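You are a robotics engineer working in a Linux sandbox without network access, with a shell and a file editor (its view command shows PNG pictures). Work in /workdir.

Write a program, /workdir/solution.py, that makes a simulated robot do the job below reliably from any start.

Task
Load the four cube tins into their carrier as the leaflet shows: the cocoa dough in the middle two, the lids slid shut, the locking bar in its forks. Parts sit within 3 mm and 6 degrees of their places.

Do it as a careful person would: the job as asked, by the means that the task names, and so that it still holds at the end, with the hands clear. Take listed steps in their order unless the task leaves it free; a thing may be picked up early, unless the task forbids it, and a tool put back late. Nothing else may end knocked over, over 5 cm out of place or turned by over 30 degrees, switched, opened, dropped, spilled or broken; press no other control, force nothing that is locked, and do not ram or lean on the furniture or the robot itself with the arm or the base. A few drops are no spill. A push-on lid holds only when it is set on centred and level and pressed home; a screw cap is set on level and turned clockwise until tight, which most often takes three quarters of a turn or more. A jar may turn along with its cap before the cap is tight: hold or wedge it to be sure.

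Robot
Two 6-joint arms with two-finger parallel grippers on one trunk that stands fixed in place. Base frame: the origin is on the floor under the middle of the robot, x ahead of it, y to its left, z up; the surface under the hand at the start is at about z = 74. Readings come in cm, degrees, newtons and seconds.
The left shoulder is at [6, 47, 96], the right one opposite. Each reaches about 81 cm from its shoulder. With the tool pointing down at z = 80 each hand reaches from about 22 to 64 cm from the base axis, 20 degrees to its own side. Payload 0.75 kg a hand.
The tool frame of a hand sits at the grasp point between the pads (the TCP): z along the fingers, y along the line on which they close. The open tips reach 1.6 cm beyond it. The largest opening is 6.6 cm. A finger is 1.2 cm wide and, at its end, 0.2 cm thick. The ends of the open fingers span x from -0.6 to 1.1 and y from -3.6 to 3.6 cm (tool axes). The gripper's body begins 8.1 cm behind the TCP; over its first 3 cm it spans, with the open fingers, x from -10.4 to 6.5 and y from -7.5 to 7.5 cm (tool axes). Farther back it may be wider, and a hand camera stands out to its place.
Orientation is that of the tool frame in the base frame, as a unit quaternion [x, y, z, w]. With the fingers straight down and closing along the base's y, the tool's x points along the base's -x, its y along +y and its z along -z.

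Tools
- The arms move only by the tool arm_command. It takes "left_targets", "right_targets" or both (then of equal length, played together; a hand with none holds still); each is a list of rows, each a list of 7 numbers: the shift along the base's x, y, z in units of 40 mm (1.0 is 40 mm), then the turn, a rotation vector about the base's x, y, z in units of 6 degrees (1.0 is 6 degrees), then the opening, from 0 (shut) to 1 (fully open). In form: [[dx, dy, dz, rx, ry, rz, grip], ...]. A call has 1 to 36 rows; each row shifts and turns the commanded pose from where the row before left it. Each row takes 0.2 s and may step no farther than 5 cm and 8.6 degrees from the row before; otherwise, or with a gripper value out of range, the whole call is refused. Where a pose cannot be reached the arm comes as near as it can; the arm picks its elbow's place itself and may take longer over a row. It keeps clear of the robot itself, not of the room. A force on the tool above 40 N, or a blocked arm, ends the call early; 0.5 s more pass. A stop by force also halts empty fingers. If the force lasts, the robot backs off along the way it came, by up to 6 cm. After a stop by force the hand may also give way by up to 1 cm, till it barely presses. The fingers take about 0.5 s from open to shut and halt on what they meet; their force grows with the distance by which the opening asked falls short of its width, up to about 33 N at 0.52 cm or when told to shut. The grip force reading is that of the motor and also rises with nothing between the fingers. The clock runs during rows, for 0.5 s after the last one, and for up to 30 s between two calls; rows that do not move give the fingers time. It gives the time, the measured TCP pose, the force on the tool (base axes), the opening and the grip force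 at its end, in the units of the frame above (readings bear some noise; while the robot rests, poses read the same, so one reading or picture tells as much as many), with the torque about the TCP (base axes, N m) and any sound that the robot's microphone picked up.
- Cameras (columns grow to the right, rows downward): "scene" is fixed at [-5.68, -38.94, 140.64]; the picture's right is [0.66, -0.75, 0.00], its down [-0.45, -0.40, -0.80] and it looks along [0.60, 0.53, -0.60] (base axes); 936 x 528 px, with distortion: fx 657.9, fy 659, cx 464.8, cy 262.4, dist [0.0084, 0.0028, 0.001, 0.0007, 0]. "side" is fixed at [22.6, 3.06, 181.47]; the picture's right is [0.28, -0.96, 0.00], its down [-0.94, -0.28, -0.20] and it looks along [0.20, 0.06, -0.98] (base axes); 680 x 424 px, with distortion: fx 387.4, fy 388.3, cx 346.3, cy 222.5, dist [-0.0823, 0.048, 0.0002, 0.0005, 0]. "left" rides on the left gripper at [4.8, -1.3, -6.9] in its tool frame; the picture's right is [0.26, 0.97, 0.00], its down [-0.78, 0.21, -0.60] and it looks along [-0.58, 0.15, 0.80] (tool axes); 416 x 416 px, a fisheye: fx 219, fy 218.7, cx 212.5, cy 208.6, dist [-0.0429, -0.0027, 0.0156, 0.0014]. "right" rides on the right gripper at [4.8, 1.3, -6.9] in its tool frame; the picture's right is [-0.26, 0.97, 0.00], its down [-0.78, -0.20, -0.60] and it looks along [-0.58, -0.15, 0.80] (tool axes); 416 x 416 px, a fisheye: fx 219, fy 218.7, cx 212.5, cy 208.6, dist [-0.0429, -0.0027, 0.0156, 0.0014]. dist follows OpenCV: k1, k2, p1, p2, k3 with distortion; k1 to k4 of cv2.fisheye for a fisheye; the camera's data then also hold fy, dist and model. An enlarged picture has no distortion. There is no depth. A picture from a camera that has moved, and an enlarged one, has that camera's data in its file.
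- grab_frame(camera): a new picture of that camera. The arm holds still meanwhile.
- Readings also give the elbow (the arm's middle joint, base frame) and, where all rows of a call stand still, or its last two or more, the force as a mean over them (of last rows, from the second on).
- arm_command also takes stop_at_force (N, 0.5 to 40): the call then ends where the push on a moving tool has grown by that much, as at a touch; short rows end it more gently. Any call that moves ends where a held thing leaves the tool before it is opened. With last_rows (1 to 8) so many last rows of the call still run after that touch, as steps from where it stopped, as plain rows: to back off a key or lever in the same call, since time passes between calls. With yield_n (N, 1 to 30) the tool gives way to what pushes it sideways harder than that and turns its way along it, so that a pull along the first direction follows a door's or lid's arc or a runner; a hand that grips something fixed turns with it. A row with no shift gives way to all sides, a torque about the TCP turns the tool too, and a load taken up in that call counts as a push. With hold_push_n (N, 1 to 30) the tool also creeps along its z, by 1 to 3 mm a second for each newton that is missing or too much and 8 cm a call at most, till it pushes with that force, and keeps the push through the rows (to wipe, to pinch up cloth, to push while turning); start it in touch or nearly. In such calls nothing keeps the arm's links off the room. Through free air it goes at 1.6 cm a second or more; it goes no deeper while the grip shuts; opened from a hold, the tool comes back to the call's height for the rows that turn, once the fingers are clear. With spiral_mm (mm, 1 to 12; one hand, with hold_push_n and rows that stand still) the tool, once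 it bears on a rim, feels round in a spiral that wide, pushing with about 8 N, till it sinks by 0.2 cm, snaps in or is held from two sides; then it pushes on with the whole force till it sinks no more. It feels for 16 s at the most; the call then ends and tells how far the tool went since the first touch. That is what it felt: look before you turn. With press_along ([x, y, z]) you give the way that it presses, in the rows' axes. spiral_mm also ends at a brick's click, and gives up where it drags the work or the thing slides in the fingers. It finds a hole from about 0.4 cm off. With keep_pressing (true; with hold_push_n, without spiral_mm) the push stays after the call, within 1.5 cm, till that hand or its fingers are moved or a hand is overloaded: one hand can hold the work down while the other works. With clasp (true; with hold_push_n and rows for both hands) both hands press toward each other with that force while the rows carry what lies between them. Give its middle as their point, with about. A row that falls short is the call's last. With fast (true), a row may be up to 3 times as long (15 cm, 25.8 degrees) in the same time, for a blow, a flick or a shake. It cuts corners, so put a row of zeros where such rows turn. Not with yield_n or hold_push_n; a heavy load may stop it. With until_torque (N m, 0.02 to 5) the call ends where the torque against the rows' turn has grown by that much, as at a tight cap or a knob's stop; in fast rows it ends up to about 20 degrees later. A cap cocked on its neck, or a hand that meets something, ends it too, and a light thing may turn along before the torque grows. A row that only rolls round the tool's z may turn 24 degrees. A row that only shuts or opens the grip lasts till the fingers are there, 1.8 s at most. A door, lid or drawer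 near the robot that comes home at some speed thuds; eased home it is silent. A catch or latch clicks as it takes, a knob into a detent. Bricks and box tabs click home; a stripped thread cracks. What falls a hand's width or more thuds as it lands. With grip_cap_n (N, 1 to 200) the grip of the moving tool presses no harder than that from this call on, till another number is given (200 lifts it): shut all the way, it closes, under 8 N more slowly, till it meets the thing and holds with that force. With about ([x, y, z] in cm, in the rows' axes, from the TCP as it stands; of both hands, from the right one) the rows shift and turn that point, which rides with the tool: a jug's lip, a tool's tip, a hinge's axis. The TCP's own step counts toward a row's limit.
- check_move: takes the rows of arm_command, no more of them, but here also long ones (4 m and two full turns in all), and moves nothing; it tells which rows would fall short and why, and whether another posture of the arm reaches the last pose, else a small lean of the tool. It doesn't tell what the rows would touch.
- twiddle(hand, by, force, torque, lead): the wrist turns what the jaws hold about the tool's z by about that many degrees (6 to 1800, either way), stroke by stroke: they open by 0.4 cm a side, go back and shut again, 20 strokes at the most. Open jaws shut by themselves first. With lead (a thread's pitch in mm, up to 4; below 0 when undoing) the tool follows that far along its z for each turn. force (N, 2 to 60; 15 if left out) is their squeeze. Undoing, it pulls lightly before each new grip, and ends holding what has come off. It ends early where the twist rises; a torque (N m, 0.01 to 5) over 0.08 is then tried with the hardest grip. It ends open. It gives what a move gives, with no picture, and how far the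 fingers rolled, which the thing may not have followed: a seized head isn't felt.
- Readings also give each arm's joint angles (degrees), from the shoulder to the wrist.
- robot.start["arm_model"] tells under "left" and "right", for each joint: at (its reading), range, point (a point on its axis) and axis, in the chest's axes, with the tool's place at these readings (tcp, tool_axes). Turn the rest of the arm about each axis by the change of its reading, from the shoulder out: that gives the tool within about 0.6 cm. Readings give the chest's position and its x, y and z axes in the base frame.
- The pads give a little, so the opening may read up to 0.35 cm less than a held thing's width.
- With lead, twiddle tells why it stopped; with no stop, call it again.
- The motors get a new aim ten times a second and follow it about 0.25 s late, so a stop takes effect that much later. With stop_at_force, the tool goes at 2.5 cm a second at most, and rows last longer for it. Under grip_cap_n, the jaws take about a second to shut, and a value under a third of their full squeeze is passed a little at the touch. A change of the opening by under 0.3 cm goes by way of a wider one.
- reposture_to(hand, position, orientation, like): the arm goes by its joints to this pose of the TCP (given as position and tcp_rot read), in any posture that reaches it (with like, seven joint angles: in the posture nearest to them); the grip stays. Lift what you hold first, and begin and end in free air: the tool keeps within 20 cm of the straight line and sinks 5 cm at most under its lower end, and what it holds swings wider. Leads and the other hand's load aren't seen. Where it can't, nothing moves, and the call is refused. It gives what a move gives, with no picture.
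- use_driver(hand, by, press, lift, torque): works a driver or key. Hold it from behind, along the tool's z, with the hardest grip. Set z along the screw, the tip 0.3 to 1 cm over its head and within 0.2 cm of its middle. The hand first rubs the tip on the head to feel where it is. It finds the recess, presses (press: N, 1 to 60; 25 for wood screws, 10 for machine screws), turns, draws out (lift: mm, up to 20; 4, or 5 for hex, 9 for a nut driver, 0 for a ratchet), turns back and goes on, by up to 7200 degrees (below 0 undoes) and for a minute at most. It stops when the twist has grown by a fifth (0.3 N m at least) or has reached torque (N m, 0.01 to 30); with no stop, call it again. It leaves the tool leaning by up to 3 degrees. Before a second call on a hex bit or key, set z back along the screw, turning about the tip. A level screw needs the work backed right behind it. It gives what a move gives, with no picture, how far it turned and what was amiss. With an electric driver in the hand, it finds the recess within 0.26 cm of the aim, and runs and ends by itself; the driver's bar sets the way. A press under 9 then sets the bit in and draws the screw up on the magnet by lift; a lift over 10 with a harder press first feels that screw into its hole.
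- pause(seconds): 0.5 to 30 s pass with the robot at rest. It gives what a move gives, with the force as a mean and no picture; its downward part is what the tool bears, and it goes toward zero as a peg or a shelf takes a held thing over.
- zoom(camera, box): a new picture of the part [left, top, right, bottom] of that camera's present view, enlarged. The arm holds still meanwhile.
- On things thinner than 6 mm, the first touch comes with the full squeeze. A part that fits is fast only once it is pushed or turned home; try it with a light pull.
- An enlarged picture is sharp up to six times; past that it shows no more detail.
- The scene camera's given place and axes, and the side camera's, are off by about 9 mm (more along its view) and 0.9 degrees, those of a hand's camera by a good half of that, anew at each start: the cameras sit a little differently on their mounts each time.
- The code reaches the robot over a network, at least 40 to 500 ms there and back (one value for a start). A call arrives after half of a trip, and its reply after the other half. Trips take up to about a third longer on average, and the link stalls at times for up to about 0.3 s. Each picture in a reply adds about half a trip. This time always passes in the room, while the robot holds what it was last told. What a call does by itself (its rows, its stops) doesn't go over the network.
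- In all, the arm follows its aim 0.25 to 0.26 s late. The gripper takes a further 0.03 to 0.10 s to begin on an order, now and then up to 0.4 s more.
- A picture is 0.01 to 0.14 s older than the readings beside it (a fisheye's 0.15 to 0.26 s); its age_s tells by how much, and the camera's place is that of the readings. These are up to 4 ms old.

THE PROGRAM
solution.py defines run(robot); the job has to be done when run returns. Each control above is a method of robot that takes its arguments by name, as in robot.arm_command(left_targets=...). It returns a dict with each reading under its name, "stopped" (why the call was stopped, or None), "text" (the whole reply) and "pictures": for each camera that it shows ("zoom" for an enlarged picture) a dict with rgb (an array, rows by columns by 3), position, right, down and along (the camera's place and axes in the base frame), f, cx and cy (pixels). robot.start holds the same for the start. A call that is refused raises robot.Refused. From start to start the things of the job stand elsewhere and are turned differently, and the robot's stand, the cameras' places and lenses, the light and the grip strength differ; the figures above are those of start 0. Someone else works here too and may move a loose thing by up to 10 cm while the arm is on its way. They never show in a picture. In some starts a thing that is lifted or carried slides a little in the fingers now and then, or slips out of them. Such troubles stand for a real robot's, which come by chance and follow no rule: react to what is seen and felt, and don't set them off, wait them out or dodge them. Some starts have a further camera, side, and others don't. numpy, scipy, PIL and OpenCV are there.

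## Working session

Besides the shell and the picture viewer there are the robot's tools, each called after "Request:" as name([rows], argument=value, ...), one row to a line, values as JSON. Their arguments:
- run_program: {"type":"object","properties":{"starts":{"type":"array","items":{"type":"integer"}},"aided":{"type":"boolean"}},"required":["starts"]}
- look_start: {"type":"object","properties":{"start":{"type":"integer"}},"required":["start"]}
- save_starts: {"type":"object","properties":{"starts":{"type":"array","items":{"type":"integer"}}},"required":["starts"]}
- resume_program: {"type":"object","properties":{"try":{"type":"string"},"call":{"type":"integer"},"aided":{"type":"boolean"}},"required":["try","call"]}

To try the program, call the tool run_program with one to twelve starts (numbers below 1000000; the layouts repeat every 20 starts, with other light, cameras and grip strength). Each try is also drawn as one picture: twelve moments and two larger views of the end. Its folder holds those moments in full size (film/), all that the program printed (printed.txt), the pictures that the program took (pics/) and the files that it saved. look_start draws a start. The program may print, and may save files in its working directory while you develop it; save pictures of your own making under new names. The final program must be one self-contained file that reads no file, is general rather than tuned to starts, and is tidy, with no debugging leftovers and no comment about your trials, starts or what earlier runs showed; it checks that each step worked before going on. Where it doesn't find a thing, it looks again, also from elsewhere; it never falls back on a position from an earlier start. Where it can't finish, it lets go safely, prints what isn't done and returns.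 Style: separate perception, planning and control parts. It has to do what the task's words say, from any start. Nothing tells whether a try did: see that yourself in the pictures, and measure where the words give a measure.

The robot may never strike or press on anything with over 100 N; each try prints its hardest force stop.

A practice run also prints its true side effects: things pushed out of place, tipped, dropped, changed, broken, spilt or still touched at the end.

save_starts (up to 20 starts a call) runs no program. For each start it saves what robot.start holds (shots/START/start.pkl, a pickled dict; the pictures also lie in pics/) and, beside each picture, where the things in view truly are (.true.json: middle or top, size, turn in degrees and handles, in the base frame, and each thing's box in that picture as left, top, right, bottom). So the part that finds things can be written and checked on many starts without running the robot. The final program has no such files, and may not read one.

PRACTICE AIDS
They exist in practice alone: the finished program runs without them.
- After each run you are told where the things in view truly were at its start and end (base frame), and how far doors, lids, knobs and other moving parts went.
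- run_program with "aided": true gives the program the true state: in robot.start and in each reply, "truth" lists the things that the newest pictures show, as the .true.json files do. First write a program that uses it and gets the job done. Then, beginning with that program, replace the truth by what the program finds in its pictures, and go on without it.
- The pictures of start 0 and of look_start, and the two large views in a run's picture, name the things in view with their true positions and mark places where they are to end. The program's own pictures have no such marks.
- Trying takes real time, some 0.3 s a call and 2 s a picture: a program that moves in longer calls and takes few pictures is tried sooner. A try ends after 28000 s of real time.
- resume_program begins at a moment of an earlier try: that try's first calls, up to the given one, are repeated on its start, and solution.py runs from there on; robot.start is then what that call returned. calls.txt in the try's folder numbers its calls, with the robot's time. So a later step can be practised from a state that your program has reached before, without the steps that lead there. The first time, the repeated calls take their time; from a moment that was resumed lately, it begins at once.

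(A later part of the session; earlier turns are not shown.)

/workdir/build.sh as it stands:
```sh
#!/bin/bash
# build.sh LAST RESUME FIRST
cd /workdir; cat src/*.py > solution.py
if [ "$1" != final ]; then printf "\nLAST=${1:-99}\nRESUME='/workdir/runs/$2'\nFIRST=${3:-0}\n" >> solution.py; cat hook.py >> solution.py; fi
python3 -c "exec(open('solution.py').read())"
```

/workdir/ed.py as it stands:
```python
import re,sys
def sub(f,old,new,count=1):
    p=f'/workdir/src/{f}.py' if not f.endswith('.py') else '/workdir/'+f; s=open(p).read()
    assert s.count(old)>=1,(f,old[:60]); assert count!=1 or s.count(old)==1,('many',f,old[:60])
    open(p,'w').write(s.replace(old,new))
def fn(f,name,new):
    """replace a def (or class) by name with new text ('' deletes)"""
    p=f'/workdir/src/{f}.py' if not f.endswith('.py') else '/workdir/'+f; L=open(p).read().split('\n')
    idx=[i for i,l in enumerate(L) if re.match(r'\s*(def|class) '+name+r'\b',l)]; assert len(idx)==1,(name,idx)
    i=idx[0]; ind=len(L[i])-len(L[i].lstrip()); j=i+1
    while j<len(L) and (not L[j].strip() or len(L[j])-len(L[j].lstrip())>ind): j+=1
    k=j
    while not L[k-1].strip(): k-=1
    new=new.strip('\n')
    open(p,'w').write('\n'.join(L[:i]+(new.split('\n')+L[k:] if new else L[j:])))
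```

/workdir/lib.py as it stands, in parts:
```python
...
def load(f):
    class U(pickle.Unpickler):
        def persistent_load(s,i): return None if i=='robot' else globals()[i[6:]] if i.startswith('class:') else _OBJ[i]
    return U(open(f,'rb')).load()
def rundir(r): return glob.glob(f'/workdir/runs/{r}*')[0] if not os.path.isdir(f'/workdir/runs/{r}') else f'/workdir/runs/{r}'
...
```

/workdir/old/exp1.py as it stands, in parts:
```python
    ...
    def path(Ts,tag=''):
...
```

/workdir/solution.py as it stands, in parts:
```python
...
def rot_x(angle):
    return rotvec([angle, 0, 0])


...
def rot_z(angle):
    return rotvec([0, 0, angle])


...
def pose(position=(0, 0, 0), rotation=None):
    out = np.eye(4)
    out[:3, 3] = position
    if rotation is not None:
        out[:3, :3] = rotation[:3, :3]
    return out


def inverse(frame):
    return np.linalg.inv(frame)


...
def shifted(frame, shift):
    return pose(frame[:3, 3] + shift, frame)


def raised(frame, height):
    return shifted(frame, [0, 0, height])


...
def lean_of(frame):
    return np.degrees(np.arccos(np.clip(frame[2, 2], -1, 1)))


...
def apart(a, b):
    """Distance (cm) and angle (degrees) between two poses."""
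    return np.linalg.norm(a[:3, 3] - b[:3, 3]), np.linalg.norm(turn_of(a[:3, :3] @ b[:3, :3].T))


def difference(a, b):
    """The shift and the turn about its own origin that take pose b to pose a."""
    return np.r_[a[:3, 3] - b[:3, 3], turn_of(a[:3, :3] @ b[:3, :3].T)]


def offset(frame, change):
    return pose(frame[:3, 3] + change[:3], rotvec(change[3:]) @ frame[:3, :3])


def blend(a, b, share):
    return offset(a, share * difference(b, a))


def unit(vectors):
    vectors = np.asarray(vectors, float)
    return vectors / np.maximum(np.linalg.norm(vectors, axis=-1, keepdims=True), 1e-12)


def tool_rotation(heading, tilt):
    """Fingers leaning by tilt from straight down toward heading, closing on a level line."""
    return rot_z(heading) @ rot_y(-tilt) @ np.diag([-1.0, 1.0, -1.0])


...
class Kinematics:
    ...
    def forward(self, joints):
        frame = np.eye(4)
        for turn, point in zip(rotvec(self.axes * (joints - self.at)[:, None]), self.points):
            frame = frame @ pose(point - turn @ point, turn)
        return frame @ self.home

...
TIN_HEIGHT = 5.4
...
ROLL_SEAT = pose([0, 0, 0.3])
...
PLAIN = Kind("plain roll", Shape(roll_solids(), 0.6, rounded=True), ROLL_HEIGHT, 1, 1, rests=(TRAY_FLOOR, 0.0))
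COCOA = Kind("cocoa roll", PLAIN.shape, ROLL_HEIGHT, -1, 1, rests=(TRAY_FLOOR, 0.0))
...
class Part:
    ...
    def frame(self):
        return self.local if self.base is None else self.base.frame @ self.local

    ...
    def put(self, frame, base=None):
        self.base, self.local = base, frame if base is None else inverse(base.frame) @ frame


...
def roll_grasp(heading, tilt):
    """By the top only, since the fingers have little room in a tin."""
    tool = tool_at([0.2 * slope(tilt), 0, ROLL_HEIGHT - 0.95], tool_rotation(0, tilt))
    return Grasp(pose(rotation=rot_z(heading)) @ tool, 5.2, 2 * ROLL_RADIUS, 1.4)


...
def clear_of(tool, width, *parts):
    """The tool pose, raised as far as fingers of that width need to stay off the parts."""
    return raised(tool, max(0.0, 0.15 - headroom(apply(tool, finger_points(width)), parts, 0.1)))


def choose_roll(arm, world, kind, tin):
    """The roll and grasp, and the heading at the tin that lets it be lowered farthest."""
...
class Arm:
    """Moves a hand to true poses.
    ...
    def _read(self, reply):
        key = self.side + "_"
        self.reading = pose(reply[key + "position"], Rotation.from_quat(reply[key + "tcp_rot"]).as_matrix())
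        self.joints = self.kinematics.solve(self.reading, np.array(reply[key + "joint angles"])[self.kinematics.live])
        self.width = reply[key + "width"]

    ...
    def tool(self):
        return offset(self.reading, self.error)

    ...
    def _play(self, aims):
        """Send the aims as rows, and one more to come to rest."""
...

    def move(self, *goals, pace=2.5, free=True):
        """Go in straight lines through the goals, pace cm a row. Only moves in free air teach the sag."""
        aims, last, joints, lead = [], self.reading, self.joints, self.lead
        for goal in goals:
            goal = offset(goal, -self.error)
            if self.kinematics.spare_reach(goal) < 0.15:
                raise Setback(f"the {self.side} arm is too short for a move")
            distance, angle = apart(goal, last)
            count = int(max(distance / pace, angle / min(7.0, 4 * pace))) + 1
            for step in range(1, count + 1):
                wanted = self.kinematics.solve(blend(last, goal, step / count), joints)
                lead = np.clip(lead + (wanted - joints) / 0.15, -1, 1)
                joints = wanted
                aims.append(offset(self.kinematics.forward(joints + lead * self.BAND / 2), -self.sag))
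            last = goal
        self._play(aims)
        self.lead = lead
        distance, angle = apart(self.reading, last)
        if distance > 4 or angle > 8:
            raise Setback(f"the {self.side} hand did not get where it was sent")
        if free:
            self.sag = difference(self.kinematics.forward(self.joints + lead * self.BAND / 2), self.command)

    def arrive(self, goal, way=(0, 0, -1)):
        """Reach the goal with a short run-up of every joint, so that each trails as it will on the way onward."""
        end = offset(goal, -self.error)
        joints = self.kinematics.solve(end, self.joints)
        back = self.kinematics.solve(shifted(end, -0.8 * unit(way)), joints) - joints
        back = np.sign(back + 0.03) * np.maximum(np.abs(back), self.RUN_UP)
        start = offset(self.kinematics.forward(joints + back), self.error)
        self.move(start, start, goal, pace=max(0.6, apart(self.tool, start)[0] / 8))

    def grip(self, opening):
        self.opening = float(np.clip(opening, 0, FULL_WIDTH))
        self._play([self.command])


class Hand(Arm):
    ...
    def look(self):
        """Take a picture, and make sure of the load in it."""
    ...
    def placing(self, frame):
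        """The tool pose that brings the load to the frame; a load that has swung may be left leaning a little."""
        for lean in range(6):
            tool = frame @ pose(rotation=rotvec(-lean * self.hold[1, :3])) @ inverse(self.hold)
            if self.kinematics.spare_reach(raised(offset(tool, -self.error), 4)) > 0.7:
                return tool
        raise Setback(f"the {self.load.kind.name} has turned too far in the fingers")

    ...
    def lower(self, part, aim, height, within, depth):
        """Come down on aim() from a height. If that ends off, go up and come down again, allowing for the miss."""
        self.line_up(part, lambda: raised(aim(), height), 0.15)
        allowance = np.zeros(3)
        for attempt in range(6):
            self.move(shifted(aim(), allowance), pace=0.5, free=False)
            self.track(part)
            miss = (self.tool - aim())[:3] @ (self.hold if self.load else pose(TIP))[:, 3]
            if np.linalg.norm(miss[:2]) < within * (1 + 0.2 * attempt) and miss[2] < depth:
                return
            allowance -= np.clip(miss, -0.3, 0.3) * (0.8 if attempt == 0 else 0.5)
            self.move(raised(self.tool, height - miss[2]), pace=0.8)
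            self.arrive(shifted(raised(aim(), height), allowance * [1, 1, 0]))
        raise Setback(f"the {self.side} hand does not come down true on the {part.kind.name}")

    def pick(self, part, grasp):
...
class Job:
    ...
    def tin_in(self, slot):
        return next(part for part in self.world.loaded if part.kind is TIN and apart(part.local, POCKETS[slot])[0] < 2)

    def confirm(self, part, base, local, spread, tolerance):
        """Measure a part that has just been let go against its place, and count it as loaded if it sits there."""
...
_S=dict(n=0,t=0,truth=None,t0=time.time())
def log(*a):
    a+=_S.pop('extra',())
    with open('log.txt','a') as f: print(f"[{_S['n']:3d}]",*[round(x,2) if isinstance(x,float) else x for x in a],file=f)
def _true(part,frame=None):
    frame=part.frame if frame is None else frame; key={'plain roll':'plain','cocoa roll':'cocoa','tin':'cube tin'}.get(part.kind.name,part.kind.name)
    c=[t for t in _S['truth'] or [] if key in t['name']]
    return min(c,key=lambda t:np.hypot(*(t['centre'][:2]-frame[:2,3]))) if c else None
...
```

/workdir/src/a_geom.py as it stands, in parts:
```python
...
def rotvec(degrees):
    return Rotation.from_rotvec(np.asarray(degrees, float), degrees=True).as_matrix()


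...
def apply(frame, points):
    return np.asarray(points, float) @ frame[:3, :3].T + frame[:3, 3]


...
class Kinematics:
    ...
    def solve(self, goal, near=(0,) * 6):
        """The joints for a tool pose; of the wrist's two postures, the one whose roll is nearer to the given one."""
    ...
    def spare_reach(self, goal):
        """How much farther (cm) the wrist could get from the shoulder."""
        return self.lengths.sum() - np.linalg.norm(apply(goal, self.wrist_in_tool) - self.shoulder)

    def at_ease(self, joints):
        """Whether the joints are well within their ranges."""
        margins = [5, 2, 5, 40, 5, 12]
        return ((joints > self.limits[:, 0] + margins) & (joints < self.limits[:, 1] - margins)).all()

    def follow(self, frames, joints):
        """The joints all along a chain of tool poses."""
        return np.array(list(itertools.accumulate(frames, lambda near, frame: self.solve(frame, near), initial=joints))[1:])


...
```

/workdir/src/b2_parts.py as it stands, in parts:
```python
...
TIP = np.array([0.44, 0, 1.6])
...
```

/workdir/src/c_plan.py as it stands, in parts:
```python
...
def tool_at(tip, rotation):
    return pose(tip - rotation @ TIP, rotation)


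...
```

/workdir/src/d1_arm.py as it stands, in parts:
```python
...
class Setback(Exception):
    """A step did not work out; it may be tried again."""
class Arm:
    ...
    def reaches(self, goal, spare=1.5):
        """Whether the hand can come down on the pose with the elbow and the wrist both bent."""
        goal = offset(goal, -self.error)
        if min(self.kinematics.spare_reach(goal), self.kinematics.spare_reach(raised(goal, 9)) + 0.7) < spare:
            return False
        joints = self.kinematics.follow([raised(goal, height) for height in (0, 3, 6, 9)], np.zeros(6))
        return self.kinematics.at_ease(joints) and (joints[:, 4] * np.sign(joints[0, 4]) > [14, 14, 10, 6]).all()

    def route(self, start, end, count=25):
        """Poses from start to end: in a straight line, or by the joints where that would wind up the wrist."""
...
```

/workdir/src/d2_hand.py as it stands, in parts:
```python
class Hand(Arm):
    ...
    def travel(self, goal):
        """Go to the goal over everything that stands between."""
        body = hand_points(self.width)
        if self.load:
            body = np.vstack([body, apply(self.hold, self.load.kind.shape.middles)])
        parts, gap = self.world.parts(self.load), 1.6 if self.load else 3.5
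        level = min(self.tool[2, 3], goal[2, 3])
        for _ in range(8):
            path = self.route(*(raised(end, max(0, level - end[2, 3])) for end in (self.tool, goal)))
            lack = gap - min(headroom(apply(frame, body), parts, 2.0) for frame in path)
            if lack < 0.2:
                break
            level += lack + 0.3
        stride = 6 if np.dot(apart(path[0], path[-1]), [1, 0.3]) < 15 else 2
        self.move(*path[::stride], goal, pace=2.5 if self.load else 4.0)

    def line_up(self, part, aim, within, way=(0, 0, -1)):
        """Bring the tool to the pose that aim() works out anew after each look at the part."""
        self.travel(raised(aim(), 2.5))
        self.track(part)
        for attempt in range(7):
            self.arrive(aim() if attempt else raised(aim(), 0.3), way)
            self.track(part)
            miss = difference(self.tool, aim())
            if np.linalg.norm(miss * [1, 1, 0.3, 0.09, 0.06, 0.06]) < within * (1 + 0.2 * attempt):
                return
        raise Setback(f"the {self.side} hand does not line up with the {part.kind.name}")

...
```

View /workdir/pics/a.png

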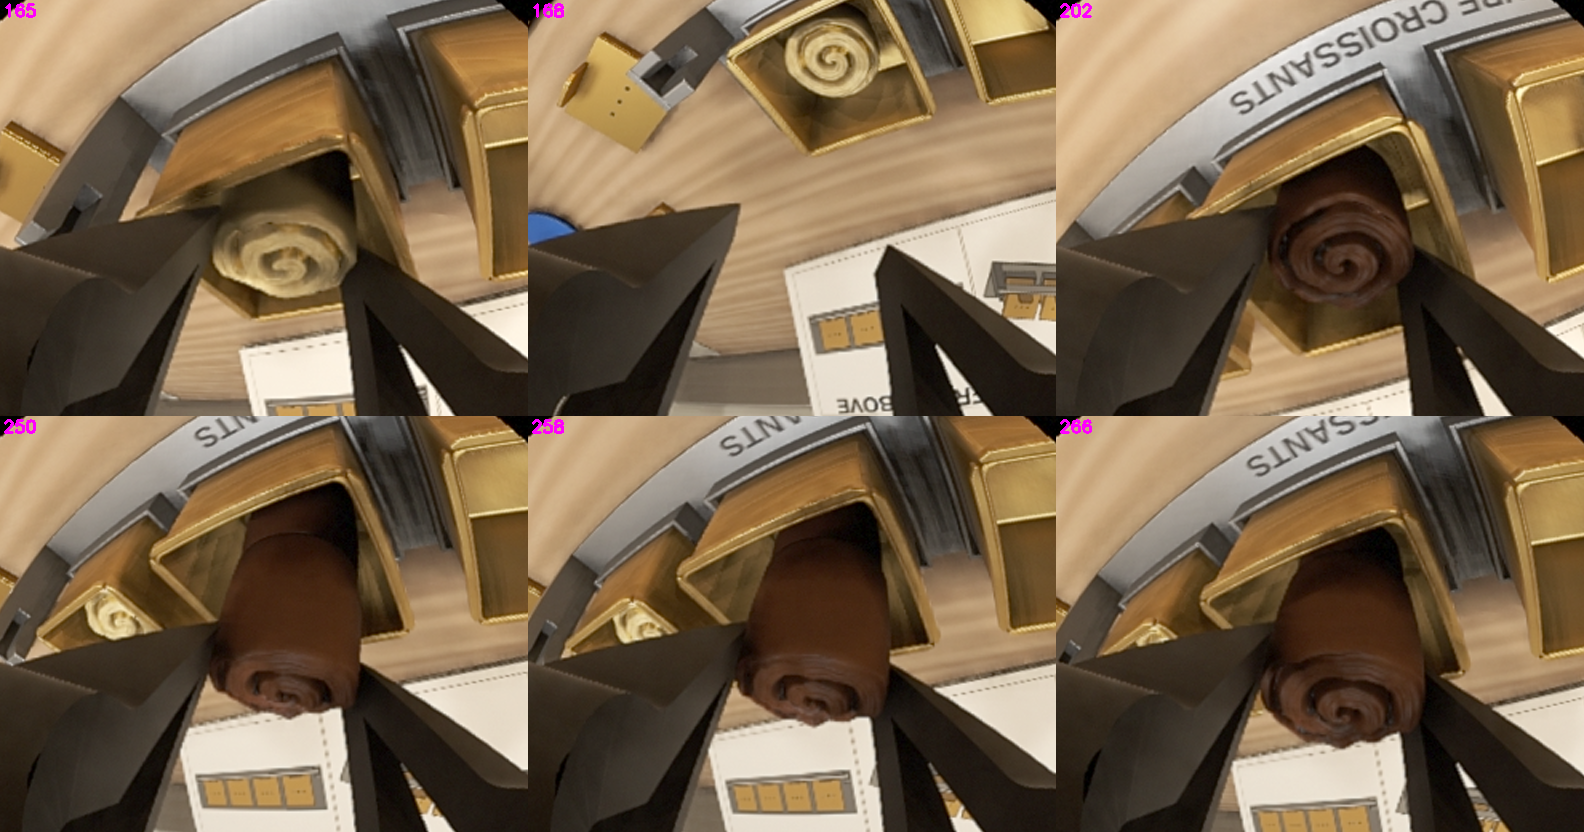

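```bash
cd /workdir && cat > t30.py <<'E'
from lib import *
r=sys.argv[1]
for n in range(int(sys.argv[2]),int(sys.argv[3])+1):
    if not os.path.exists(f'{rundir(r)}/s/{n:03d}.pkl'): continue
    if 'K' not in globals(): K=load(sorted(glob.glob(rundir(r)+'/state*'))[0])[1].left.kinematics; print(K.limits.T,K.lengths,K.wrist_in_tool)
    h=load(f'{rundir(r)}/s/{n:03d}.pkl')['hand']
    c=K.solve(h['command'],h['joints'])
    print(n,h['joints'],'cmd-act',c-h['joints'],'lead',h['lead'][:3].round().astype(int),'spare %.2f %.2f'%(K.spare_reach(h['reading']),K.spare_reach(h['command'])),'sag',h['sag'][:3])
E
python3 t30.py 020_start1 149 202 | sed 's/  */ /g'
```

```text
[[-175.00 -104.00 2.00 -175.00 -105.00 -175.00]
 [ 175.00 70.00 178.00 175.00 126.00 175.00]] [ 30.58 30.00] [ -0.00 -0.00 -19.97]
149 [ 37.53 59.96 31.14 3.66 63.42 -15.94] cmd-act [-0.07 -0.80 1.76 -1.04 -2.21 0.28] lead [-1 1 -1] spare 0.91 1.08 sag [-0.36 -0.11 -0.71]
151 [ 37.34 55.32 44.13 3.54 54.10 -16.31] cmd-act [ 0.18 0.10 0.44 -1.36 -1.45 0.86] lead [-1 1 1] spare 2.48 2.55 sag [-0.51 0.30 -1.02]
153 [ 37.94 55.35 44.28 2.85 53.25 -15.68] cmd-act [-0.01 0.62 -0.72 -1.28 -0.66 0.70] lead [-1 1 1] spare 2.50 2.40 sag [-0.72 0.23 -1.09]
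155 [ 37.44 55.87 43.64 3.59 53.33 -16.63] cmd-act [ 0.09 0.17 -0.24 -0.99 -0.82 0.58] lead [-1 1 1] spare 2.41 2.37 sag [-0.55 0.35 -1.31]
157 [ 37.43 58.27 47.39 3.82 46.94 -16.91] cmd-act [ 0.45 0.71 -1.07 -1.22 -0.24 0.92] lead [ 0 1 1] spare 2.99 2.82 sag [-0.55 0.35 -1.31]
161 [ 37.95 58.77 46.42 3.36 47.76 -16.02] cmd-act [ 0.10 0.18 0.45 -0.78 -1.29 0.34] lead [-1 1 1] spare 2.84 2.91 sag [-0.30 0.21 -1.07]
165 [ 37.65 59.36 45.43 4.07 48.60 -17.15] cmd-act [ 0.18 -0.26 0.68 -1.27 -1.82 0.74] lead [-1 1 1] spare 2.68 2.79 sag [-0.47 0.28 -1.35]
168 [ 37.55 59.89 31.98 4.11 60.13 -16.71] cmd-act [ 0.29 -0.45 0.80 -1.33 -1.27 0.85] lead [ 0 1 -1] spare 0.99 1.07 sag [-0.17 0.06 -0.82]
171 [ 47.46 32.19 88.06 -11.30 48.40 30.44] cmd-act [ 0.42 -1.03 0.19 -1.12 -0.42 1.13] lead [ 1 -1 1] spare 13.12 13.18 sag [-0.24 0.30 -0.42]
173 [ 47.48 35.47 87.50 -10.91 46.55 30.24] cmd-act [ 0.33 0.83 -0.26 -1.19 -0.27 1.34] lead [-1 1 1] spare 12.94 12.85 sag [-0.32 0.50 -0.39]
175 [ 47.90 35.84 87.37 -11.22 45.88 30.70] cmd-act [ 0.03 0.96 -0.29 -1.07 -0.04 1.21] lead [-1 1 1] spare 12.89 12.80 sag [-0.43 0.25 -0.27]
177 [ 47.22 35.78 87.56 -10.75 46.20 30.41] cmd-act [ 0.45 1.11 -0.48 -1.44 -0.16 1.43] lead [-1 1 1] spare 12.96 12.80 sag [-0.32 0.56 -0.25]
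179 [ 47.99 36.39 87.00 -11.39 46.12 30.78] cmd-act [ 0.10 0.66 -0.14 -1.15 -0.12 1.26] lead [-1 1 1] spare 12.77 12.73 sag [-0.41 0.30 -0.47]
181 [ 47.56 35.67 87.52 -11.08 46.12 30.59] cmd-act [ 0.17 0.90 -0.22 -1.15 -0.25 1.28] lead [-1 1 1] spare 12.94 12.87 sag [-0.38 0.37 -0.31]
183 [ 47.54 37.86 88.06 -11.63 43.45 31.47] cmd-act [ 0.33 1.06 -0.46 -1.22 -0.08 1.23] lead [ 0 1 1] spare 13.12 12.97 sag [-0.38 0.37 -0.31]
186 [ 47.44 36.05 87.34 -11.45 45.66 30.98] cmd-act [ 0.31 -1.00 -0.87 -0.95 0.12 0.94] lead [ 0 -1 -1] spare 12.88 12.60 sag [-0.15 0.28 -0.43]
188 [ 32.95 62.58 22.86 0.32 83.33 -17.68] cmd-act [ 0.13 -2.57 4.97 -0.68 -3.60 -0.02] lead [-1 1 -1] spare 0.31 0.64 sag [-0.04 0.05 -0.76]
190 [ 32.69 60.77 31.34 0.34 77.25 -17.98] cmd-act [ 0.22 -2.77 1.83 -1.06 -1.90 0.23] lead [-1 -1 1] spare 0.93 1.11 sag [-0.43 0.26 -1.48]
192 [ 32.49 60.67 29.11 0.75 77.57 -18.68] cmd-act [ 0.32 -1.98 1.99 -1.45 -1.80 0.32] lead [-1 -1 1] spare 0.74 0.91 sag [-0.25 0.13 -0.53]
194 [ 32.64 62.19 29.61 0.03 77.49 -18.46] cmd-act [ 0.38 -3.08 2.37 -1.34 -2.07 0.64] lead [-1 -1 1] spare 0.78 0.99 sag [-0.33 0.31 -1.53]
196 [ 32.47 61.80 28.35 0.41 78.28 -18.51] cmd-act [ 0.53 -3.12 2.61 -1.46 -2.26 0.58] lead [-1 -1 1] spare 0.68 0.90 sag [-0.25 0.40 -1.45]
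198 [ 32.75 61.29 37.64 -0.21 68.87 -18.13] cmd-act [ 0.64 -0.24 0.87 -1.27 -1.44 0.83] lead [ 1 1 1] spare 1.60 1.71 sag [-0.25 0.40 -1.45]
202 [ 32.65 62.64 36.40 0.52 69.15 -18.78] cmd-act [ 0.31 -0.54 1.81 -1.42 -1.95 0.28] lead [-1 1 1] spare 1.46 1.67 sag [-0.26 0.13 -0.78]
```

```bash
cd /workdir && ./build.sh final && cat >> solution.py <<'E'

def run(robot):
    np.set_printoptions(precision=2,suppress=True,linewidth=200,floatmode='fixed')
    a=Arm(robot,'left'); K=a.kinematics; rng=np.random.default_rng(0); out=open('o.txt','w')
    def play(js): a._play([K.forward(j) for j in js])
    for P,t in (([58,13,94],32),([58,6,90],42),([43,12,90],20)):
        G=pose(P,tool_rotation(-35,t)); a.move(G,pace=4); print(P,'spare',K.spare_reach(G),file=out)
        sgn=np.array([-1,1,1,1,-1,1.]); R=a.RUN_UP+a.BAND
        for name in ('old','slow','slow2','dither','vert'):
            E=[];J=[]
            for i in range(9):
                g=shifted(G,rng.uniform(-.3,.3,3)); j=K.solve(g,a.joints); a.sag[:]=0
                if name=='old': a.arrive(g)
                if name=='slow': play([j-sgn*R]*4+[j-sgn*R*s for s in np.linspace(1,0,9)])
                if name=='slow2': play([j-sgn*R]+[j-1.8*sgn*R]*3+[j-1.8*sgn*R*s**2 for s in np.linspace(1,0,12)])
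                if name=='dither': play([j+(-1)**k*sgn*R*.9*.75**k for k in range(10) for _ in range(2)]+[j])
                if name=='vert': a._play([shifted(g,np.array([.5,.5,3])*s**2) for s in [.7,1,*np.linspace(1,0,10)]])
                E.append(difference(a.reading,g)); J.append(a.joints-j)
            print(name,np.mean(E[1:],0)[:3],np.std(E[1:],0)[:3],np.std(J[1:],0),file=out)
E
```

```text
(no output)
```

Request:
run_program(starts=[1], aided=true)

```text
start 1: the program ran to its end; ended at 509 s after 138 calls; force stops 0; side effects: none; picture: runs/021_start1/film.png
truly, at the start (base frame, cm): tin carrier middle [58.7, 17.1, 77.2], turned -93.0 degrees; cube tin middle [40.3, 35.2, 76.7], turned -90.0 degrees; frozen plain dough roll middle [42.8, 25.5, 76.4], turned -90.0 degrees; sliding lid middle [42.9, -5.3, 75.4], turned -99.0 degrees; cube tin middle [34.1, 43.2, 76.7], turned -86.0 degrees; frozen cocoa dough roll middle [42.7, 11.5, 76.4], turned -20.0 degrees; sliding lid middle [33.4, -7.4, 75.4], turned -86.0 degrees; cube tin middle [59.2, 39.2, 76.7], turned -90.0 degrees; frozen cocoa dough roll middle [42.7, 4.5, 76.4], turned 50.0 degrees; sliding lid middle [54.0, -6.4, 75.4], turned -81.0 degrees; cube tin middle [47.9, 43.5, 76.7], turned -99.0 degrees; frozen plain dough roll middle [42.8, 18.5, 76.4], turned 120.0 degrees; sliding lid middle [65.7, -15.6, 75.4], turned -86.0 degrees; locking bar middle [69.1, 15.2, 74.8], turned -85.0 degrees; dough tray middle [42.8, 15.0, 74.4], turned -90.0 degrees; valve cage middle [46.5, -28.5, 75.5], turned -90.0 degrees
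truly, at the end (base frame, cm): tin carrier middle [58.7, 17.1, 77.2], turned -93.0 degrees; cube tin middle [40.3, 35.2, 76.7], turned -90.0 degrees; frozen plain dough roll middle [42.8, 25.5, 76.4], turned -90.0 degrees; sliding lid middle [42.9, -5.3, 75.4], turned -99.0 degrees; cube tin middle [34.1, 43.2, 76.7], turned -86.0 degrees; frozen cocoa dough roll middle [42.7, 11.5, 76.4], turned -20.0 degrees; sliding lid middle [33.4, -7.4, 75.4], turned -86.0 degrees; cube tin middle [59.2, 39.2, 76.7], turned -90.0 degrees; frozen cocoa dough roll middle [42.7, 4.5, 76.4], turned 50.0 degrees; sliding lid middle [54.0, -6.4, 75.4], turned -81.0 degrees; cube tin middle [47.9, 43.5, 76.7], turned -99.0 degrees; frozen plain dough roll middle [42.8, 18.5, 76.4], turned 120.0 degrees; sliding lid middle [65.7, -15.6, 75.4], turned -86.0 degrees; locking bar middle [69.1, 15.2, 74.8], turned -85.0 degrees; dough tray middle [42.8, 15.0, 74.4], turned -90.0 degrees; valve cage middle [46.5, -28.5, 75.5], turned -90.0 degrees
```

```bash
cd /workdir && cat runs/021*/o.txt
```

```text
[58, 13, 94] spare 6.914439696833661
old [-0.38  0.17 -0.99] [0.08 0.07 0.09] [0.07 0.15 0.34 0.17 0.26 0.13]
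slow [-0.21 -0.05  0.13] [0.03 0.08 0.10] [0.06 0.14 0.29 0.13 0.28 0.13]
slow2 [-0.19 -0.04  0.05] [0.06 0.04 0.10] [0.08 0.14 0.22 0.20 0.14 0.32]
dither [-0.11  0.15 -1.09] [0.10 0.11 0.29] [0.11 0.22 0.27 0.09 0.19 0.14]
vert [ 0.05  0.33 -0.29] [0.02 0.04 0.37] [0.06 0.37 0.14 0.11 0.13 0.15]
[58, 6, 90] spare 6.972516917584571
old [-0.27  0.28 -1.29] [0.11 0.13 0.10] [0.09 0.21 0.38 0.24 0.22 0.18]
slow [-0.14  0.01 -0.24] [0.06 0.09 0.10] [0.07 0.22 0.33 0.20 0.24 0.32]
slow2 [-0.20  0.04 -0.28] [0.07 0.05 0.13] [0.10 0.11 0.20 0.46 0.11 0.43]
dither [-0.30  0.32 -1.32] [0.06 0.07 0.24] [0.06 0.20 0.19 0.37 0.22 0.49]
vert [ 0.00  0.35 -0.27] [0.07 0.04 0.14] [0.06 0.13 0.24 0.10 0.14 0.15]
[43, 12, 90] spare 14.596557361515785
old [-0.37  0.39 -0.81] [0.09 0.10 0.04] [0.15 0.09 0.14 0.18 0.13 0.16]
slow [-0.19  0.01  0.16] [0.03 0.04 0.04] [0.05 0.09 0.09 0.12 0.07 0.16]
slow2 [-0.08  0.02  0.12] [0.11 0.07 0.10] [0.10 0.14 0.24 0.10 0.12 0.16]
dither [-0.07  0.24 -0.76] [0.10 0.11 0.23] [0.12 0.28 0.16 0.16 0.14 0.26]
vert [0.21 0.17 0.15] [0.05 0.05 0.05] [0.05 0.08 0.13 0.04 0.09 0.07]
```

```bash
cd /workdir && python3 - <<'E'
from ed import *
fn('d1_arm','arrive','''    def arrive(self, goal, way=(0, 0, -1)):
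        """Reach the goal with a slow run-up of every joint, so that each trails as it will on the way onward."""
        end = offset(goal, -self.error)
        joints = self.kinematics.solve(end, self.joints)
        back = joints - self.kinematics.solve(shifted(end, 0.8 * unit(way)), joints)
        back = np.sign(back + [0.1, -0.3, 0, 0.1, 0.1, 0.1]) * np.clip(np.abs(back), self.RUN_UP, 2.0)
        start = offset(self.kinematics.forward(joints + back), self.error)
        distance = apart(self.tool, goal)[0]
        self.move(start, *(blend(start, goal, share) for share in np.linspace(0, 1, 7)),
                  pace=max(0.8, distance / 8), learn=0.6 if distance < 1 else 0.9)''')
sub('d1_arm','pace=2.5, free=True','pace=2.5, learn=1.0')
sub('d1_arm','Only moves in free air teach the sag.','learn is how far the move is to teach the sag.')
sub('d1_arm','''        if free:
            self.sag = difference(self.kinematics.forward(self.joints + lead * self.BAND / 2), self.command)''',
'''        sag = difference(self.kinematics.forward(self.joints + lead * self.BAND / 2), self.command)
        self.sag = self.sag + learn * (sag - self.sag)''')
sub('d2_hand','free=False','learn=0',2); sub('e_job','free=False','learn=0',2)
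E
./build.sh 99 020_start1/state16.pkl && cat >> solution.py <<'E'

def _work(job):
    h=job.left; W=job.world; roll=max((p for p in W.loose if p.kind is PLAIN),key=lambda p:p.frame[1,3]); home=pose(roll.frame[:3,3]); roll.put(home)
    for i in range(18):
        mode=i%3
        h.pick(roll,roll_grasp(-35,36))
        h.arrive(raised(h.placing(home),1.6)); h.look(); a=_true(roll); w=h.width; t0=_S['t']; r0=h.reading
        h.load=None
        if mode==0: h.grip(w+.55)
        if mode==1:
            h._read(h.robot.arm_command(left_targets=[[0]*6+[float(o)/6.6] for o in np.arange(w-.2,w+.56,.05)])); h.opening=w+.55
        if mode==2: h.grip(5.5)
        t1=_S['t']; h.look(); b=_true(roll)
        log('DROP',mode,a['tilt'],rot_z(35)@(np.array(b['centre'])-a['centre']),b['tilt'],w,h.width,t1-t0,difference(h.reading,r0)[:3])
        h.move(raised(h.tool,4)); roll.put(home)
Job.work=_work
E
```

```text
(no output)
```

Request:
resume_program(try="020_start1", call=16, aided=true)

```text
start 1: the program ran to its end; ended at 441 s after 334 calls; force stops 0; side effects: none; picture: runs/022_start1/film.png
truly, at the start (base frame, cm): tin carrier middle [58.7, 17.1, 77.2], turned -93.0 degrees; cube tin middle [40.3, 35.2, 76.7], turned -90.0 degrees; frozen plain dough roll middle [42.8, 25.5, 76.4], turned -90.0 degrees; sliding lid middle [42.9, -5.3, 75.4], turned -99.0 degrees; cube tin middle [34.1, 43.2, 76.7], turned -86.0 degrees; frozen cocoa dough roll middle [42.7, 11.5, 76.4], turned -20.0 degrees; sliding lid middle [33.4, -7.4, 75.4], turned -86.0 degrees; cube tin middle [59.2, 39.2, 76.7], turned -90.0 degrees; frozen cocoa dough roll middle [42.7, 4.5, 76.4], turned 50.0 degrees; sliding lid middle [54.0, -6.4, 75.4], turned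 -81.0 degrees; cube tin middle [47.9, 43.5, 76.7], turned -99.0 degrees; frozen plain dough roll middle [42.8, 18.5, 76.4], turned 120.0 degrees; sliding lid middle [65.7, -15.6, 75.4], turned -86.0 degrees; locking bar middle [69.1, 15.2, 74.8], turned -85.0 degrees; dough tray middle [42.8, 15.0, 74.4], turned -90.0 degrees; valve cage middle [46.5, -28.5, 75.5], turned -90.0 degrees
truly, at the end (base frame, cm): tin carrier middle [58.7, 17.1, 77.2], turned -93.0 degrees; cube tin middle [40.3, 35.2, 76.7], turned -90.0 degrees; frozen plain dough roll middle [43.6, 25.4, 76.4], turned -99.0 degrees; sliding lid middle [42.9, -5.3, 75.4], turned -99.0 degrees; cube tin middle [34.1, 43.2, 76.7], turned -86.0 degrees; frozen cocoa dough roll middle [42.7, 11.5, 76.4], turned -20.0 degrees; sliding lid middle [33.4, -7.4, 75.4], turned -86.0 degrees; cube tin middle [59.2, 39.2, 76.7], turned -90.0 degrees; frozen cocoa dough roll middle [42.7, 4.5, 76.4], turned 50.0 degrees; sliding lid middle [54.0, -6.4, 75.4], turned -81.0 degrees; cube tin middle [47.9, 43.5, 76.7], turned -99.0 degrees; frozen plain dough roll middle [42.8, 18.5, 76.4], turned 120.0 degrees; sliding lid middle [65.7, -15.6, 75.4], turned -86.0 degrees; locking bar middle [69.1, 15.2, 74.8], turned -85.0 degrees; dough tray middle [42.8, 15.0, 74.4], turned -90.0 degrees; valve cage middle [46.5, -28.5, 75.5], turned -90.0 degrees
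```

```bash
cd /workdir && ./lg 022 | grep -v 'tip \[.*\]$\|grip' | sort -k3,3 -s
```

```text
022_start1
[40] DROP 0 1 [.00 .00 -1.20] 0 3.43 3.97 1.5 [.08 .02 .05]
[97] DROP 0 1 [.00 .00 -1.50] 0 3.45 4.04 1.6 [.12 -.05 .08]
[152] DROP 0 1 [.02 .14 -1.50] 0 3.44 4.03 1.5 [.12 -.06 .04]
[207] DROP 0 0 [.00 .00 -1.70] 0 3.44 4.06 1.5 [.19 .17 .06]
[262] DROP 0 0 [.00 .00 -1.40] 0 3.41 3.93 1.4 [.03 -.03 .01]
[317] DROP 0 0 [.00 .00 -1.60] 0 3.39 3.9 1.5 [.09 .01 .01]
[59] DROP 1 1 [.08 .06 -1.30] 0 3.44 3.94 4.7 [.27 .01 .11]
[114] DROP 1 0 [.25 .17 -1.50] 0 3.45 4.0 5.0 [.20 .02 .09]
[169] DROP 1 1 [.14 -.02 -1.50] 0 3.42 3.89 4.3 [.20 -.15 .11]
[228] DROP 1 0 [.16 .11 -1.50] 0 3.44 3.9 4.5 [.11 .04 -.09]
[279] DROP 1 0 [.11 .20 -1.60] 0 3.41 3.91 5.0 [.15 .00 -.04]
[334] DROP 1 0 [.11 .20 -1.50] 0 3.42 3.93 4.4 [.19 .00 .09]
[76] DROP 2 1 [.00 .00 -1.40] 0 3.43 5.56 1.7 [.11 .00 -.01]
[133] DROP 2 0 [.00 .00 -1.40] 0 3.45 5.51 1.5 [.04 -.04 .02]
[186] DROP 2 0 [.00 .00 -1.50] 0 3.44 5.5 1.5 [.11 .04 .04]
[245] DROP 2 1 [.00 .00 -1.70] 0 3.43 5.55 1.6 [.12 .04 .00]
[296] DROP 2 1 [.00 .00 -1.50] 0 3.43 5.49 1.5 [.09 -.06 .02]
[349] DROP 2 1 [.08 .06 -1.60] 0 3.41 5.5 1.5 [.15 .01 .01]
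[350] == end 440.8 365
```

```bash
cd /workdir && python3 - <<'E'
from ed import *
fn('d1_arm','reaches','''    def eased(self, goal):
        """The goal, tilted about the fingertips as far as the elbow needs to stay bent."""
        tip = apply(goal, TIP)
        axis = unit(np.cross(tip - self.kinematics.shoulder, [0, 0, 1]))
        for _ in range(12):
            lack = 1.3 - self.kinematics.spare_reach(offset(goal, -self.error))
            if lack < 0.02:
                return goal
            goal = tool_at(tip, rotvec(3 * min(lack, 3) * axis) @ goal[:3, :3])
        raise Setback(f"the {self.side} arm is too short for a move")

    def reaches(self, goal, spare=1.8):
        """Whether the hand can come down on the pose with the elbow and the wrist both bent."""
        goal = offset(goal, -self.error)
        if self.kinematics.spare_reach(goal) < spare:
            return False
        joints = self.kinematics.follow([raised(goal, height) for height in (0, 3, 6, 9)], np.zeros(6))
        return self.kinematics.at_ease(joints) and (joints[:, 4] * np.sign(joints[0, 4]) > [14, 14, 10, 6]).all()''')
sub('a_geom','margins = [5, 2, 5, 40, 5, 12]','margins = [5, -10, -5, 40, 5, 12]')
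sub('d1_arm','''            goal = offset(goal, -self.error)
            if self.kinematics.spare_reach(goal) < 0.15:
                raise Setback(f"the {self.side} arm is too short for a move")
''','''            goal = offset(self.eased(goal), -self.error)
''')
sub('d1_arm','''        end = offset(goal, -self.error)
        joints = self''','''        goal = self.eased(goal)
        end = offset(goal, -self.error)
        joints = self''')
sub('d2_hand','miss = difference(self.tool, aim())','miss = difference(self.tool, self.eased(aim()))')
sub('d2_hand','self.route(*(raised(end, max(0, level - end[2, 3])) for end','self.route(*(self.eased(raised(end, max(0, level - end[2, 3]))) for end')
E
python3 - <<'E'
from lib import *
j=load('/workdir/runs/020_start1/state16.pkl')[1]; K=j.left.kinematics; print(K.shoulder)
for z in (75,80,86,92):
  for t in (20,35,50,65):
    for r in np.arange(50,90,.1):
        G=tool_at(K.shoulder*[1,1,0]+[r,0,z],tool_rotation(0,t))
        if K.spare_reach(G)<1.3: print(z,t,round(r,1),K.solve(G)[[1,2,4]]); break
E
```

```text
[  5.99  46.98  96.00]
75 20 66.3 [ 67.81  34.50  57.74]
75 35 71.3 [ 70.35  34.23  40.47]
75 50 75.2 [ 73.86  34.42  21.77]
75 65 77.6 [ 78.47  34.36   2.22]
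80 20 66.1 [ 62.80  34.85  62.40]
80 35 71.3 [ 65.30  34.69  45.07]
80 50 75.6 [ 69.19  34.07  26.79]
80 65 78.3 [ 73.30  34.97   6.79]
86 20 65.4 [ 57.23  34.31  68.51]
86 35 70.8 [ 59.48  34.68  50.89]
86 50 75.4 [ 63.04  34.80  32.22]
86 65 78.7 [ 67.70  34.53  12.82]
92 20 64.0 [ 51.26  34.36  74.43]
92 35 69.7 [ 53.71  34.45  56.90]
92 50 74.7 [ 57.36  34.48  38.22]
92 65 78.4 [ 61.69  34.95  18.42]
```

```bash
cd /workdir && python3 - <<'E'
from ed import *
sub('a_geom','margins = [5, -10, -5, 40, 5, 12]','margins = [5, 2, 5, 40, 5, 12]')
E
./build.sh 99 020_start1/state137.pkl && cat > exp8.py <<'E'

def _work(job):
    hand=job.left; W=job.world
    for slot in range(4):
        tin=job.tin_in(slot)
        roll, grasp = choose_roll(hand, W, COCOA if slot in (1, 2) else PLAIN, tin)
        hand.pick(roll, grasp)
        hand.lower(tin, lambda: clear_of(hand.placing(tin.frame @ ROLL_SEAT), 4.7, tin), TIN_HEIGHT - 0.7, 0.2, 0.35)
        a=_true(roll); r0=hand.reading; hand.load=None; roll.put(tin.frame@ROLL_SEAT); t0=_true(tin)
        hand.grip(hand.width+.6); hand.look(); b=_true(roll)
        log('DROP',round(lean_of(grasp.tool@pose(rotation=rot_x(180)))),a['tilt'],np.array(b['centre'])-a['centre'],b['tilt'],np.array(_true(tin)['centre'])-t0['centre'],difference(hand.reading,r0)[:3])
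        hand.move(raised(hand.tool,5)); job.confirm(roll, tin, ROLL_SEAT, [0.3, 0.3, 0.03, 0.1, 0.1, 0.01], 0.25)
Job.work=_work
E
cat exp8.py >> solution.py
```

```text
(no output)
```

Request:
resume_program(try="020_start1", call=137, aided=true)

```text
start 1: the program ran to its end; ended at 394 s after 110 calls; force stops 0; side effects: none; picture: runs/023_start1/film.png
truly, at the start (base frame, cm): tin carrier middle [58.7, 17.1, 77.2], turned -93.0 degrees; cube tin middle [40.3, 35.2, 76.7], turned -90.0 degrees; frozen plain dough roll middle [42.8, 25.5, 76.4], turned -90.0 degrees; sliding lid middle [42.9, -5.3, 75.4], turned -99.0 degrees; cube tin middle [34.1, 43.2, 76.7], turned -86.0 degrees; frozen cocoa dough roll middle [42.7, 11.5, 76.4], turned -20.0 degrees; sliding lid middle [33.4, -7.4, 75.4], turned -86.0 degrees; cube tin middle [59.2, 39.2, 76.7], turned -90.0 degrees; frozen cocoa dough roll middle [42.7, 4.5, 76.4], turned 50.0 degrees; sliding lid middle [54.0, -6.4, 75.4], turned -81.0 degrees; cube tin middle [47.9, 43.5, 76.7], turned -99.0 degrees; frozen plain dough roll middle [42.8, 18.5, 76.4], turned 120.0 degrees; sliding lid middle [65.7, -15.6, 75.4], turned -86.0 degrees; locking bar middle [69.1, 15.2, 74.8], turned -85.0 degrees; dough tray middle [42.8, 15.0, 74.4], turned -90.0 degrees; valve cage middle [46.5, -28.5, 75.5], turned -90.0 degrees
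truly, at the end (base frame, cm): tin carrier middle [58.7, 17.0, 77.2], turned -93.0 degrees; cube tin middle [59.0, 13.2, 77.1], turned -93.0 degrees; frozen plain dough roll middle [58.5, 5.8, 76.7], turned -140.0 degrees; sliding lid middle [42.9, -5.3, 75.4], turned -99.0 degrees; cube tin middle [58.6, 5.7, 77.1], turned -93.0 degrees; frozen cocoa dough roll middle [59.1, 13.4, 76.7], turned -49.0 degrees; sliding lid middle [33.4, -7.4, 75.4], turned -86.0 degrees; cube tin middle [59.7, 28.4, 77.1], turned -93.0 degrees; frozen cocoa dough roll middle [59.3, 21.0, 76.7], turned 22.0 degrees; sliding lid middle [54.0, -6.4, 75.4], turned -81.0 degrees; cube tin middle [59.4, 20.8, 77.1], turned -93.0 degrees; frozen plain dough roll middle [60.0, 28.1, 76.7], turned 94.0 degrees; sliding lid middle [65.7, -15.6, 75.4], turned -86.0 degrees; locking bar middle [54.6, 45.9, 74.8], turned -100.0 degrees; dough tray middle [42.8, 15.0, 74.4], turned -90.0 degrees; leaflet middle [83.0, 12.2, 87.3], turned -87.0 degrees
```

```bash
cd /workdir && ./lg 023 | grep -v 'tip \[.*\]$\|grip'
```

```text
023_start1
[165] l tin x6 .63 load [-.20 .12 1.71 .25 .35 .11] .62 true [-.00 .10 1.80] 2
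[167] DROP 27 2 [-.10 .10 -1.50] 0 [.00 .10 .00] [.13 -.13 .06]
[169] CONFIRM plain roll [-.15 .15 .00 .00 .00 -.00] .73 true [-.10 .10 -.40] 0
[187] l tin x4 .73 load [-.00 .14 2.06 .17 -.33 .11] .65 true [.10 .10 2.10] 1
[189] DROP 12 1 [.00 .10 -1.80] 0 [.00 .00 .00] [.08 .07 .00]
[191] CONFIRM cocoa roll [-.00 .20 -.00 -.00 .00 .00] .67 true [.09 .20 -.40] 0
[211] l tin x4 .72 load [-.08 .16 1.75 .24 -.36 .27] .62 true [-.11 .20 1.80] 1
[213] DROP 6 1 [.00 .00 -1.50] 0 [.00 .00 .00] [-.02 .03 -.03]
[215] CONFIRM cocoa roll [-.09 .15 .00 .00 .00 .00] .69 true [-.11 .20 -.40] 0
[243] l tin x6 .76 load [-.06 -.16 1.82 -.28 .34 -.03] .68 true [.01 -.20 1.80] 2
[245] DROP 6 2 [.30 -.10 -1.50] 0 [.00 .00 .00] [-.03 .12 -.18]
[247] CONFIRM plain roll [.29 -.23 .00 .00 .00 .00] .79 true [.31 -.29 -.40] 0
[247] == end 394.0 287
```

```bash
cd /workdir && ./build.sh 99 020_start1/state16.pkl && cat >> solution.py <<'E'

def _work(job):
    h=job.left; W=job.world; roll=max((p for p in W.loose if p.kind is PLAIN),key=lambda p:p.frame[1,3]); home=pose(roll.frame[:3,3]); roll.put(home)
    for rx,ry,z in [(0,3,1.6),(0,-3,1.6),(3,0,1.6),(-3,0,1.6),(0,1.5,1.6),(0,-1.5,1.6),(0,3,.8),(0,-3,.8),(0,6,1.6),(0,-6,1.6)]:
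        g=roll_grasp(-35,20); h.pick(roll,g); H=inverse(g.tool); d=difference(inverse(H)@h.hold,np.eye(4))
        h.arrive(raised(pose(home[:3,3],rotvec(rot_z(-35)@[rx,ry,0]))@g.tool,z)); h.look(); a=_true(roll); w=h.width; r0=h.reading
        h.load=None; h.grip(w+.55); h.look(); b=_true(roll)
        log('DROP',rx,ry,a['tilt'],rot_z(35)@(np.array(b['centre'])-a['centre']),'hold',rot_z(35)@d[:3],rot_z(35)@d[3:])
        h.move(raised(h.tool,4)); roll.put(home)
Job.work=_work
E
```

```text
(no output)
```

Request:
resume_program(try="020_start1", call=16, aided=true)

```text
start 1: the program ran to its end; ended at 180 s after 126 calls; force stops 0; side effects: none; picture: runs/024_start1/film.png
truly, at the start (base frame, cm): tin carrier middle [58.7, 17.1, 77.2], turned -93.0 degrees; cube tin middle [40.3, 35.2, 76.7], turned -90.0 degrees; frozen plain dough roll middle [42.8, 25.5, 76.4], turned -90.0 degrees; sliding lid middle [42.9, -5.3, 75.4], turned -99.0 degrees; cube tin middle [34.1, 43.2, 76.7], turned -86.0 degrees; frozen cocoa dough roll middle [42.7, 11.5, 76.4], turned -20.0 degrees; sliding lid middle [33.4, -7.4, 75.4], turned -86.0 degrees; cube tin middle [59.2, 39.2, 76.7], turned -90.0 degrees; frozen cocoa dough roll middle [42.7, 4.5, 76.4], turned 50.0 degrees; sliding lid middle [54.0, -6.4, 75.4], turned -81.0 degrees; cube tin middle [47.9, 43.5, 76.7], turned -99.0 degrees; frozen plain dough roll middle [42.8, 18.5, 76.4], turned 120.0 degrees; sliding lid middle [65.7, -15.6, 75.4], turned -86.0 degrees; locking bar middle [69.1, 15.2, 74.8], turned -85.0 degrees; dough tray middle [42.8, 15.0, 74.4], turned -90.0 degrees; valve cage middle [46.5, -28.5, 75.5], turned -90.0 degrees
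truly, at the end (base frame, cm): tin carrier middle [58.7, 17.1, 77.2], turned -93.0 degrees; cube tin middle [40.3, 35.2, 76.7], turned -90.0 degrees; frozen plain dough roll middle [42.2, 25.7, 76.4], turned -95.0 degrees; sliding lid middle [42.9, -5.3, 75.4], turned -99.0 degrees; cube tin middle [34.1, 43.2, 76.7], turned -86.0 degrees; frozen cocoa dough roll middle [42.7, 11.5, 76.4], turned -20.0 degrees; sliding lid middle [33.4, -7.4, 75.4], turned -86.0 degrees; cube tin middle [59.2, 39.2, 76.7], turned -90.0 degrees; frozen cocoa dough roll middle [42.7, 4.5, 76.4], turned 50.0 degrees; sliding lid middle [54.0, -6.4, 75.4], turned -81.0 degrees; cube tin middle [47.9, 43.5, 76.7], turned -99.0 degrees; frozen plain dough roll middle [42.8, 18.5, 76.4], turned 120.0 degrees; sliding lid middle [65.7, -15.6, 75.4], turned -86.0 degrees; locking bar middle [69.1, 15.2, 74.8], turned -85.0 degrees; dough tray middle [42.8, 15.0, 74.4], turned -90.0 degrees; valve cage middle [46.5, -28.5, 75.5], turned -90.0 degrees
the left arm was stopped: stopped in row 4 (left hand): the held thing left the tool; the commanded pose is now the measured one
```

```bash
cd /workdir && ./lg 024 | grep -v 'tip \[.*\]$\|grip'
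```

```text
024_start1
[30] DROP 0 3 3 [-.30 -.09 -1.50] hold [.10 -.03 .08] [-.59 -.57 -.10]
[45] DROP 0 -3 3 [.20 -.11 -1.30] hold [-.06 -.02 -.09] [-.39 -.27 -.08]
[62] DROP 3 0 3 [.05 .28 -1.50] hold [.18 -.01 .14] [-.07 -.56 .19]
[79] DROP -3 0 3 [-.02 -.14 -1.40] hold [.04 -.01 .05] [-.13 -.48 .07]
[100] DROP 0 1.5 2 [-.30 -.09 -1.30] hold [.12 -.02 .06] [-.27 -.41 .43]
[115] DROP 0 -1.5 1 [.08 .06 -1.30] hold [.01 -.01 .10] [-.27 -.49 -.32]
[132] DROP 0 3 3 [-.22 -.03 -.60] hold [.18 -.02 -.03] [-.31 -.44 .54]
[142] STOPPED stopped in row 4 (left hand): the held thing left the tool; the commanded pose is now the measured one
[142] EXC [('pick', 1293), ('move', 1144), ('_play', 1128)] Setback('the left arm was stopped: stopped in row 4 (left hand): the held thing left the tool; the commanded pose is now the measured one')
```

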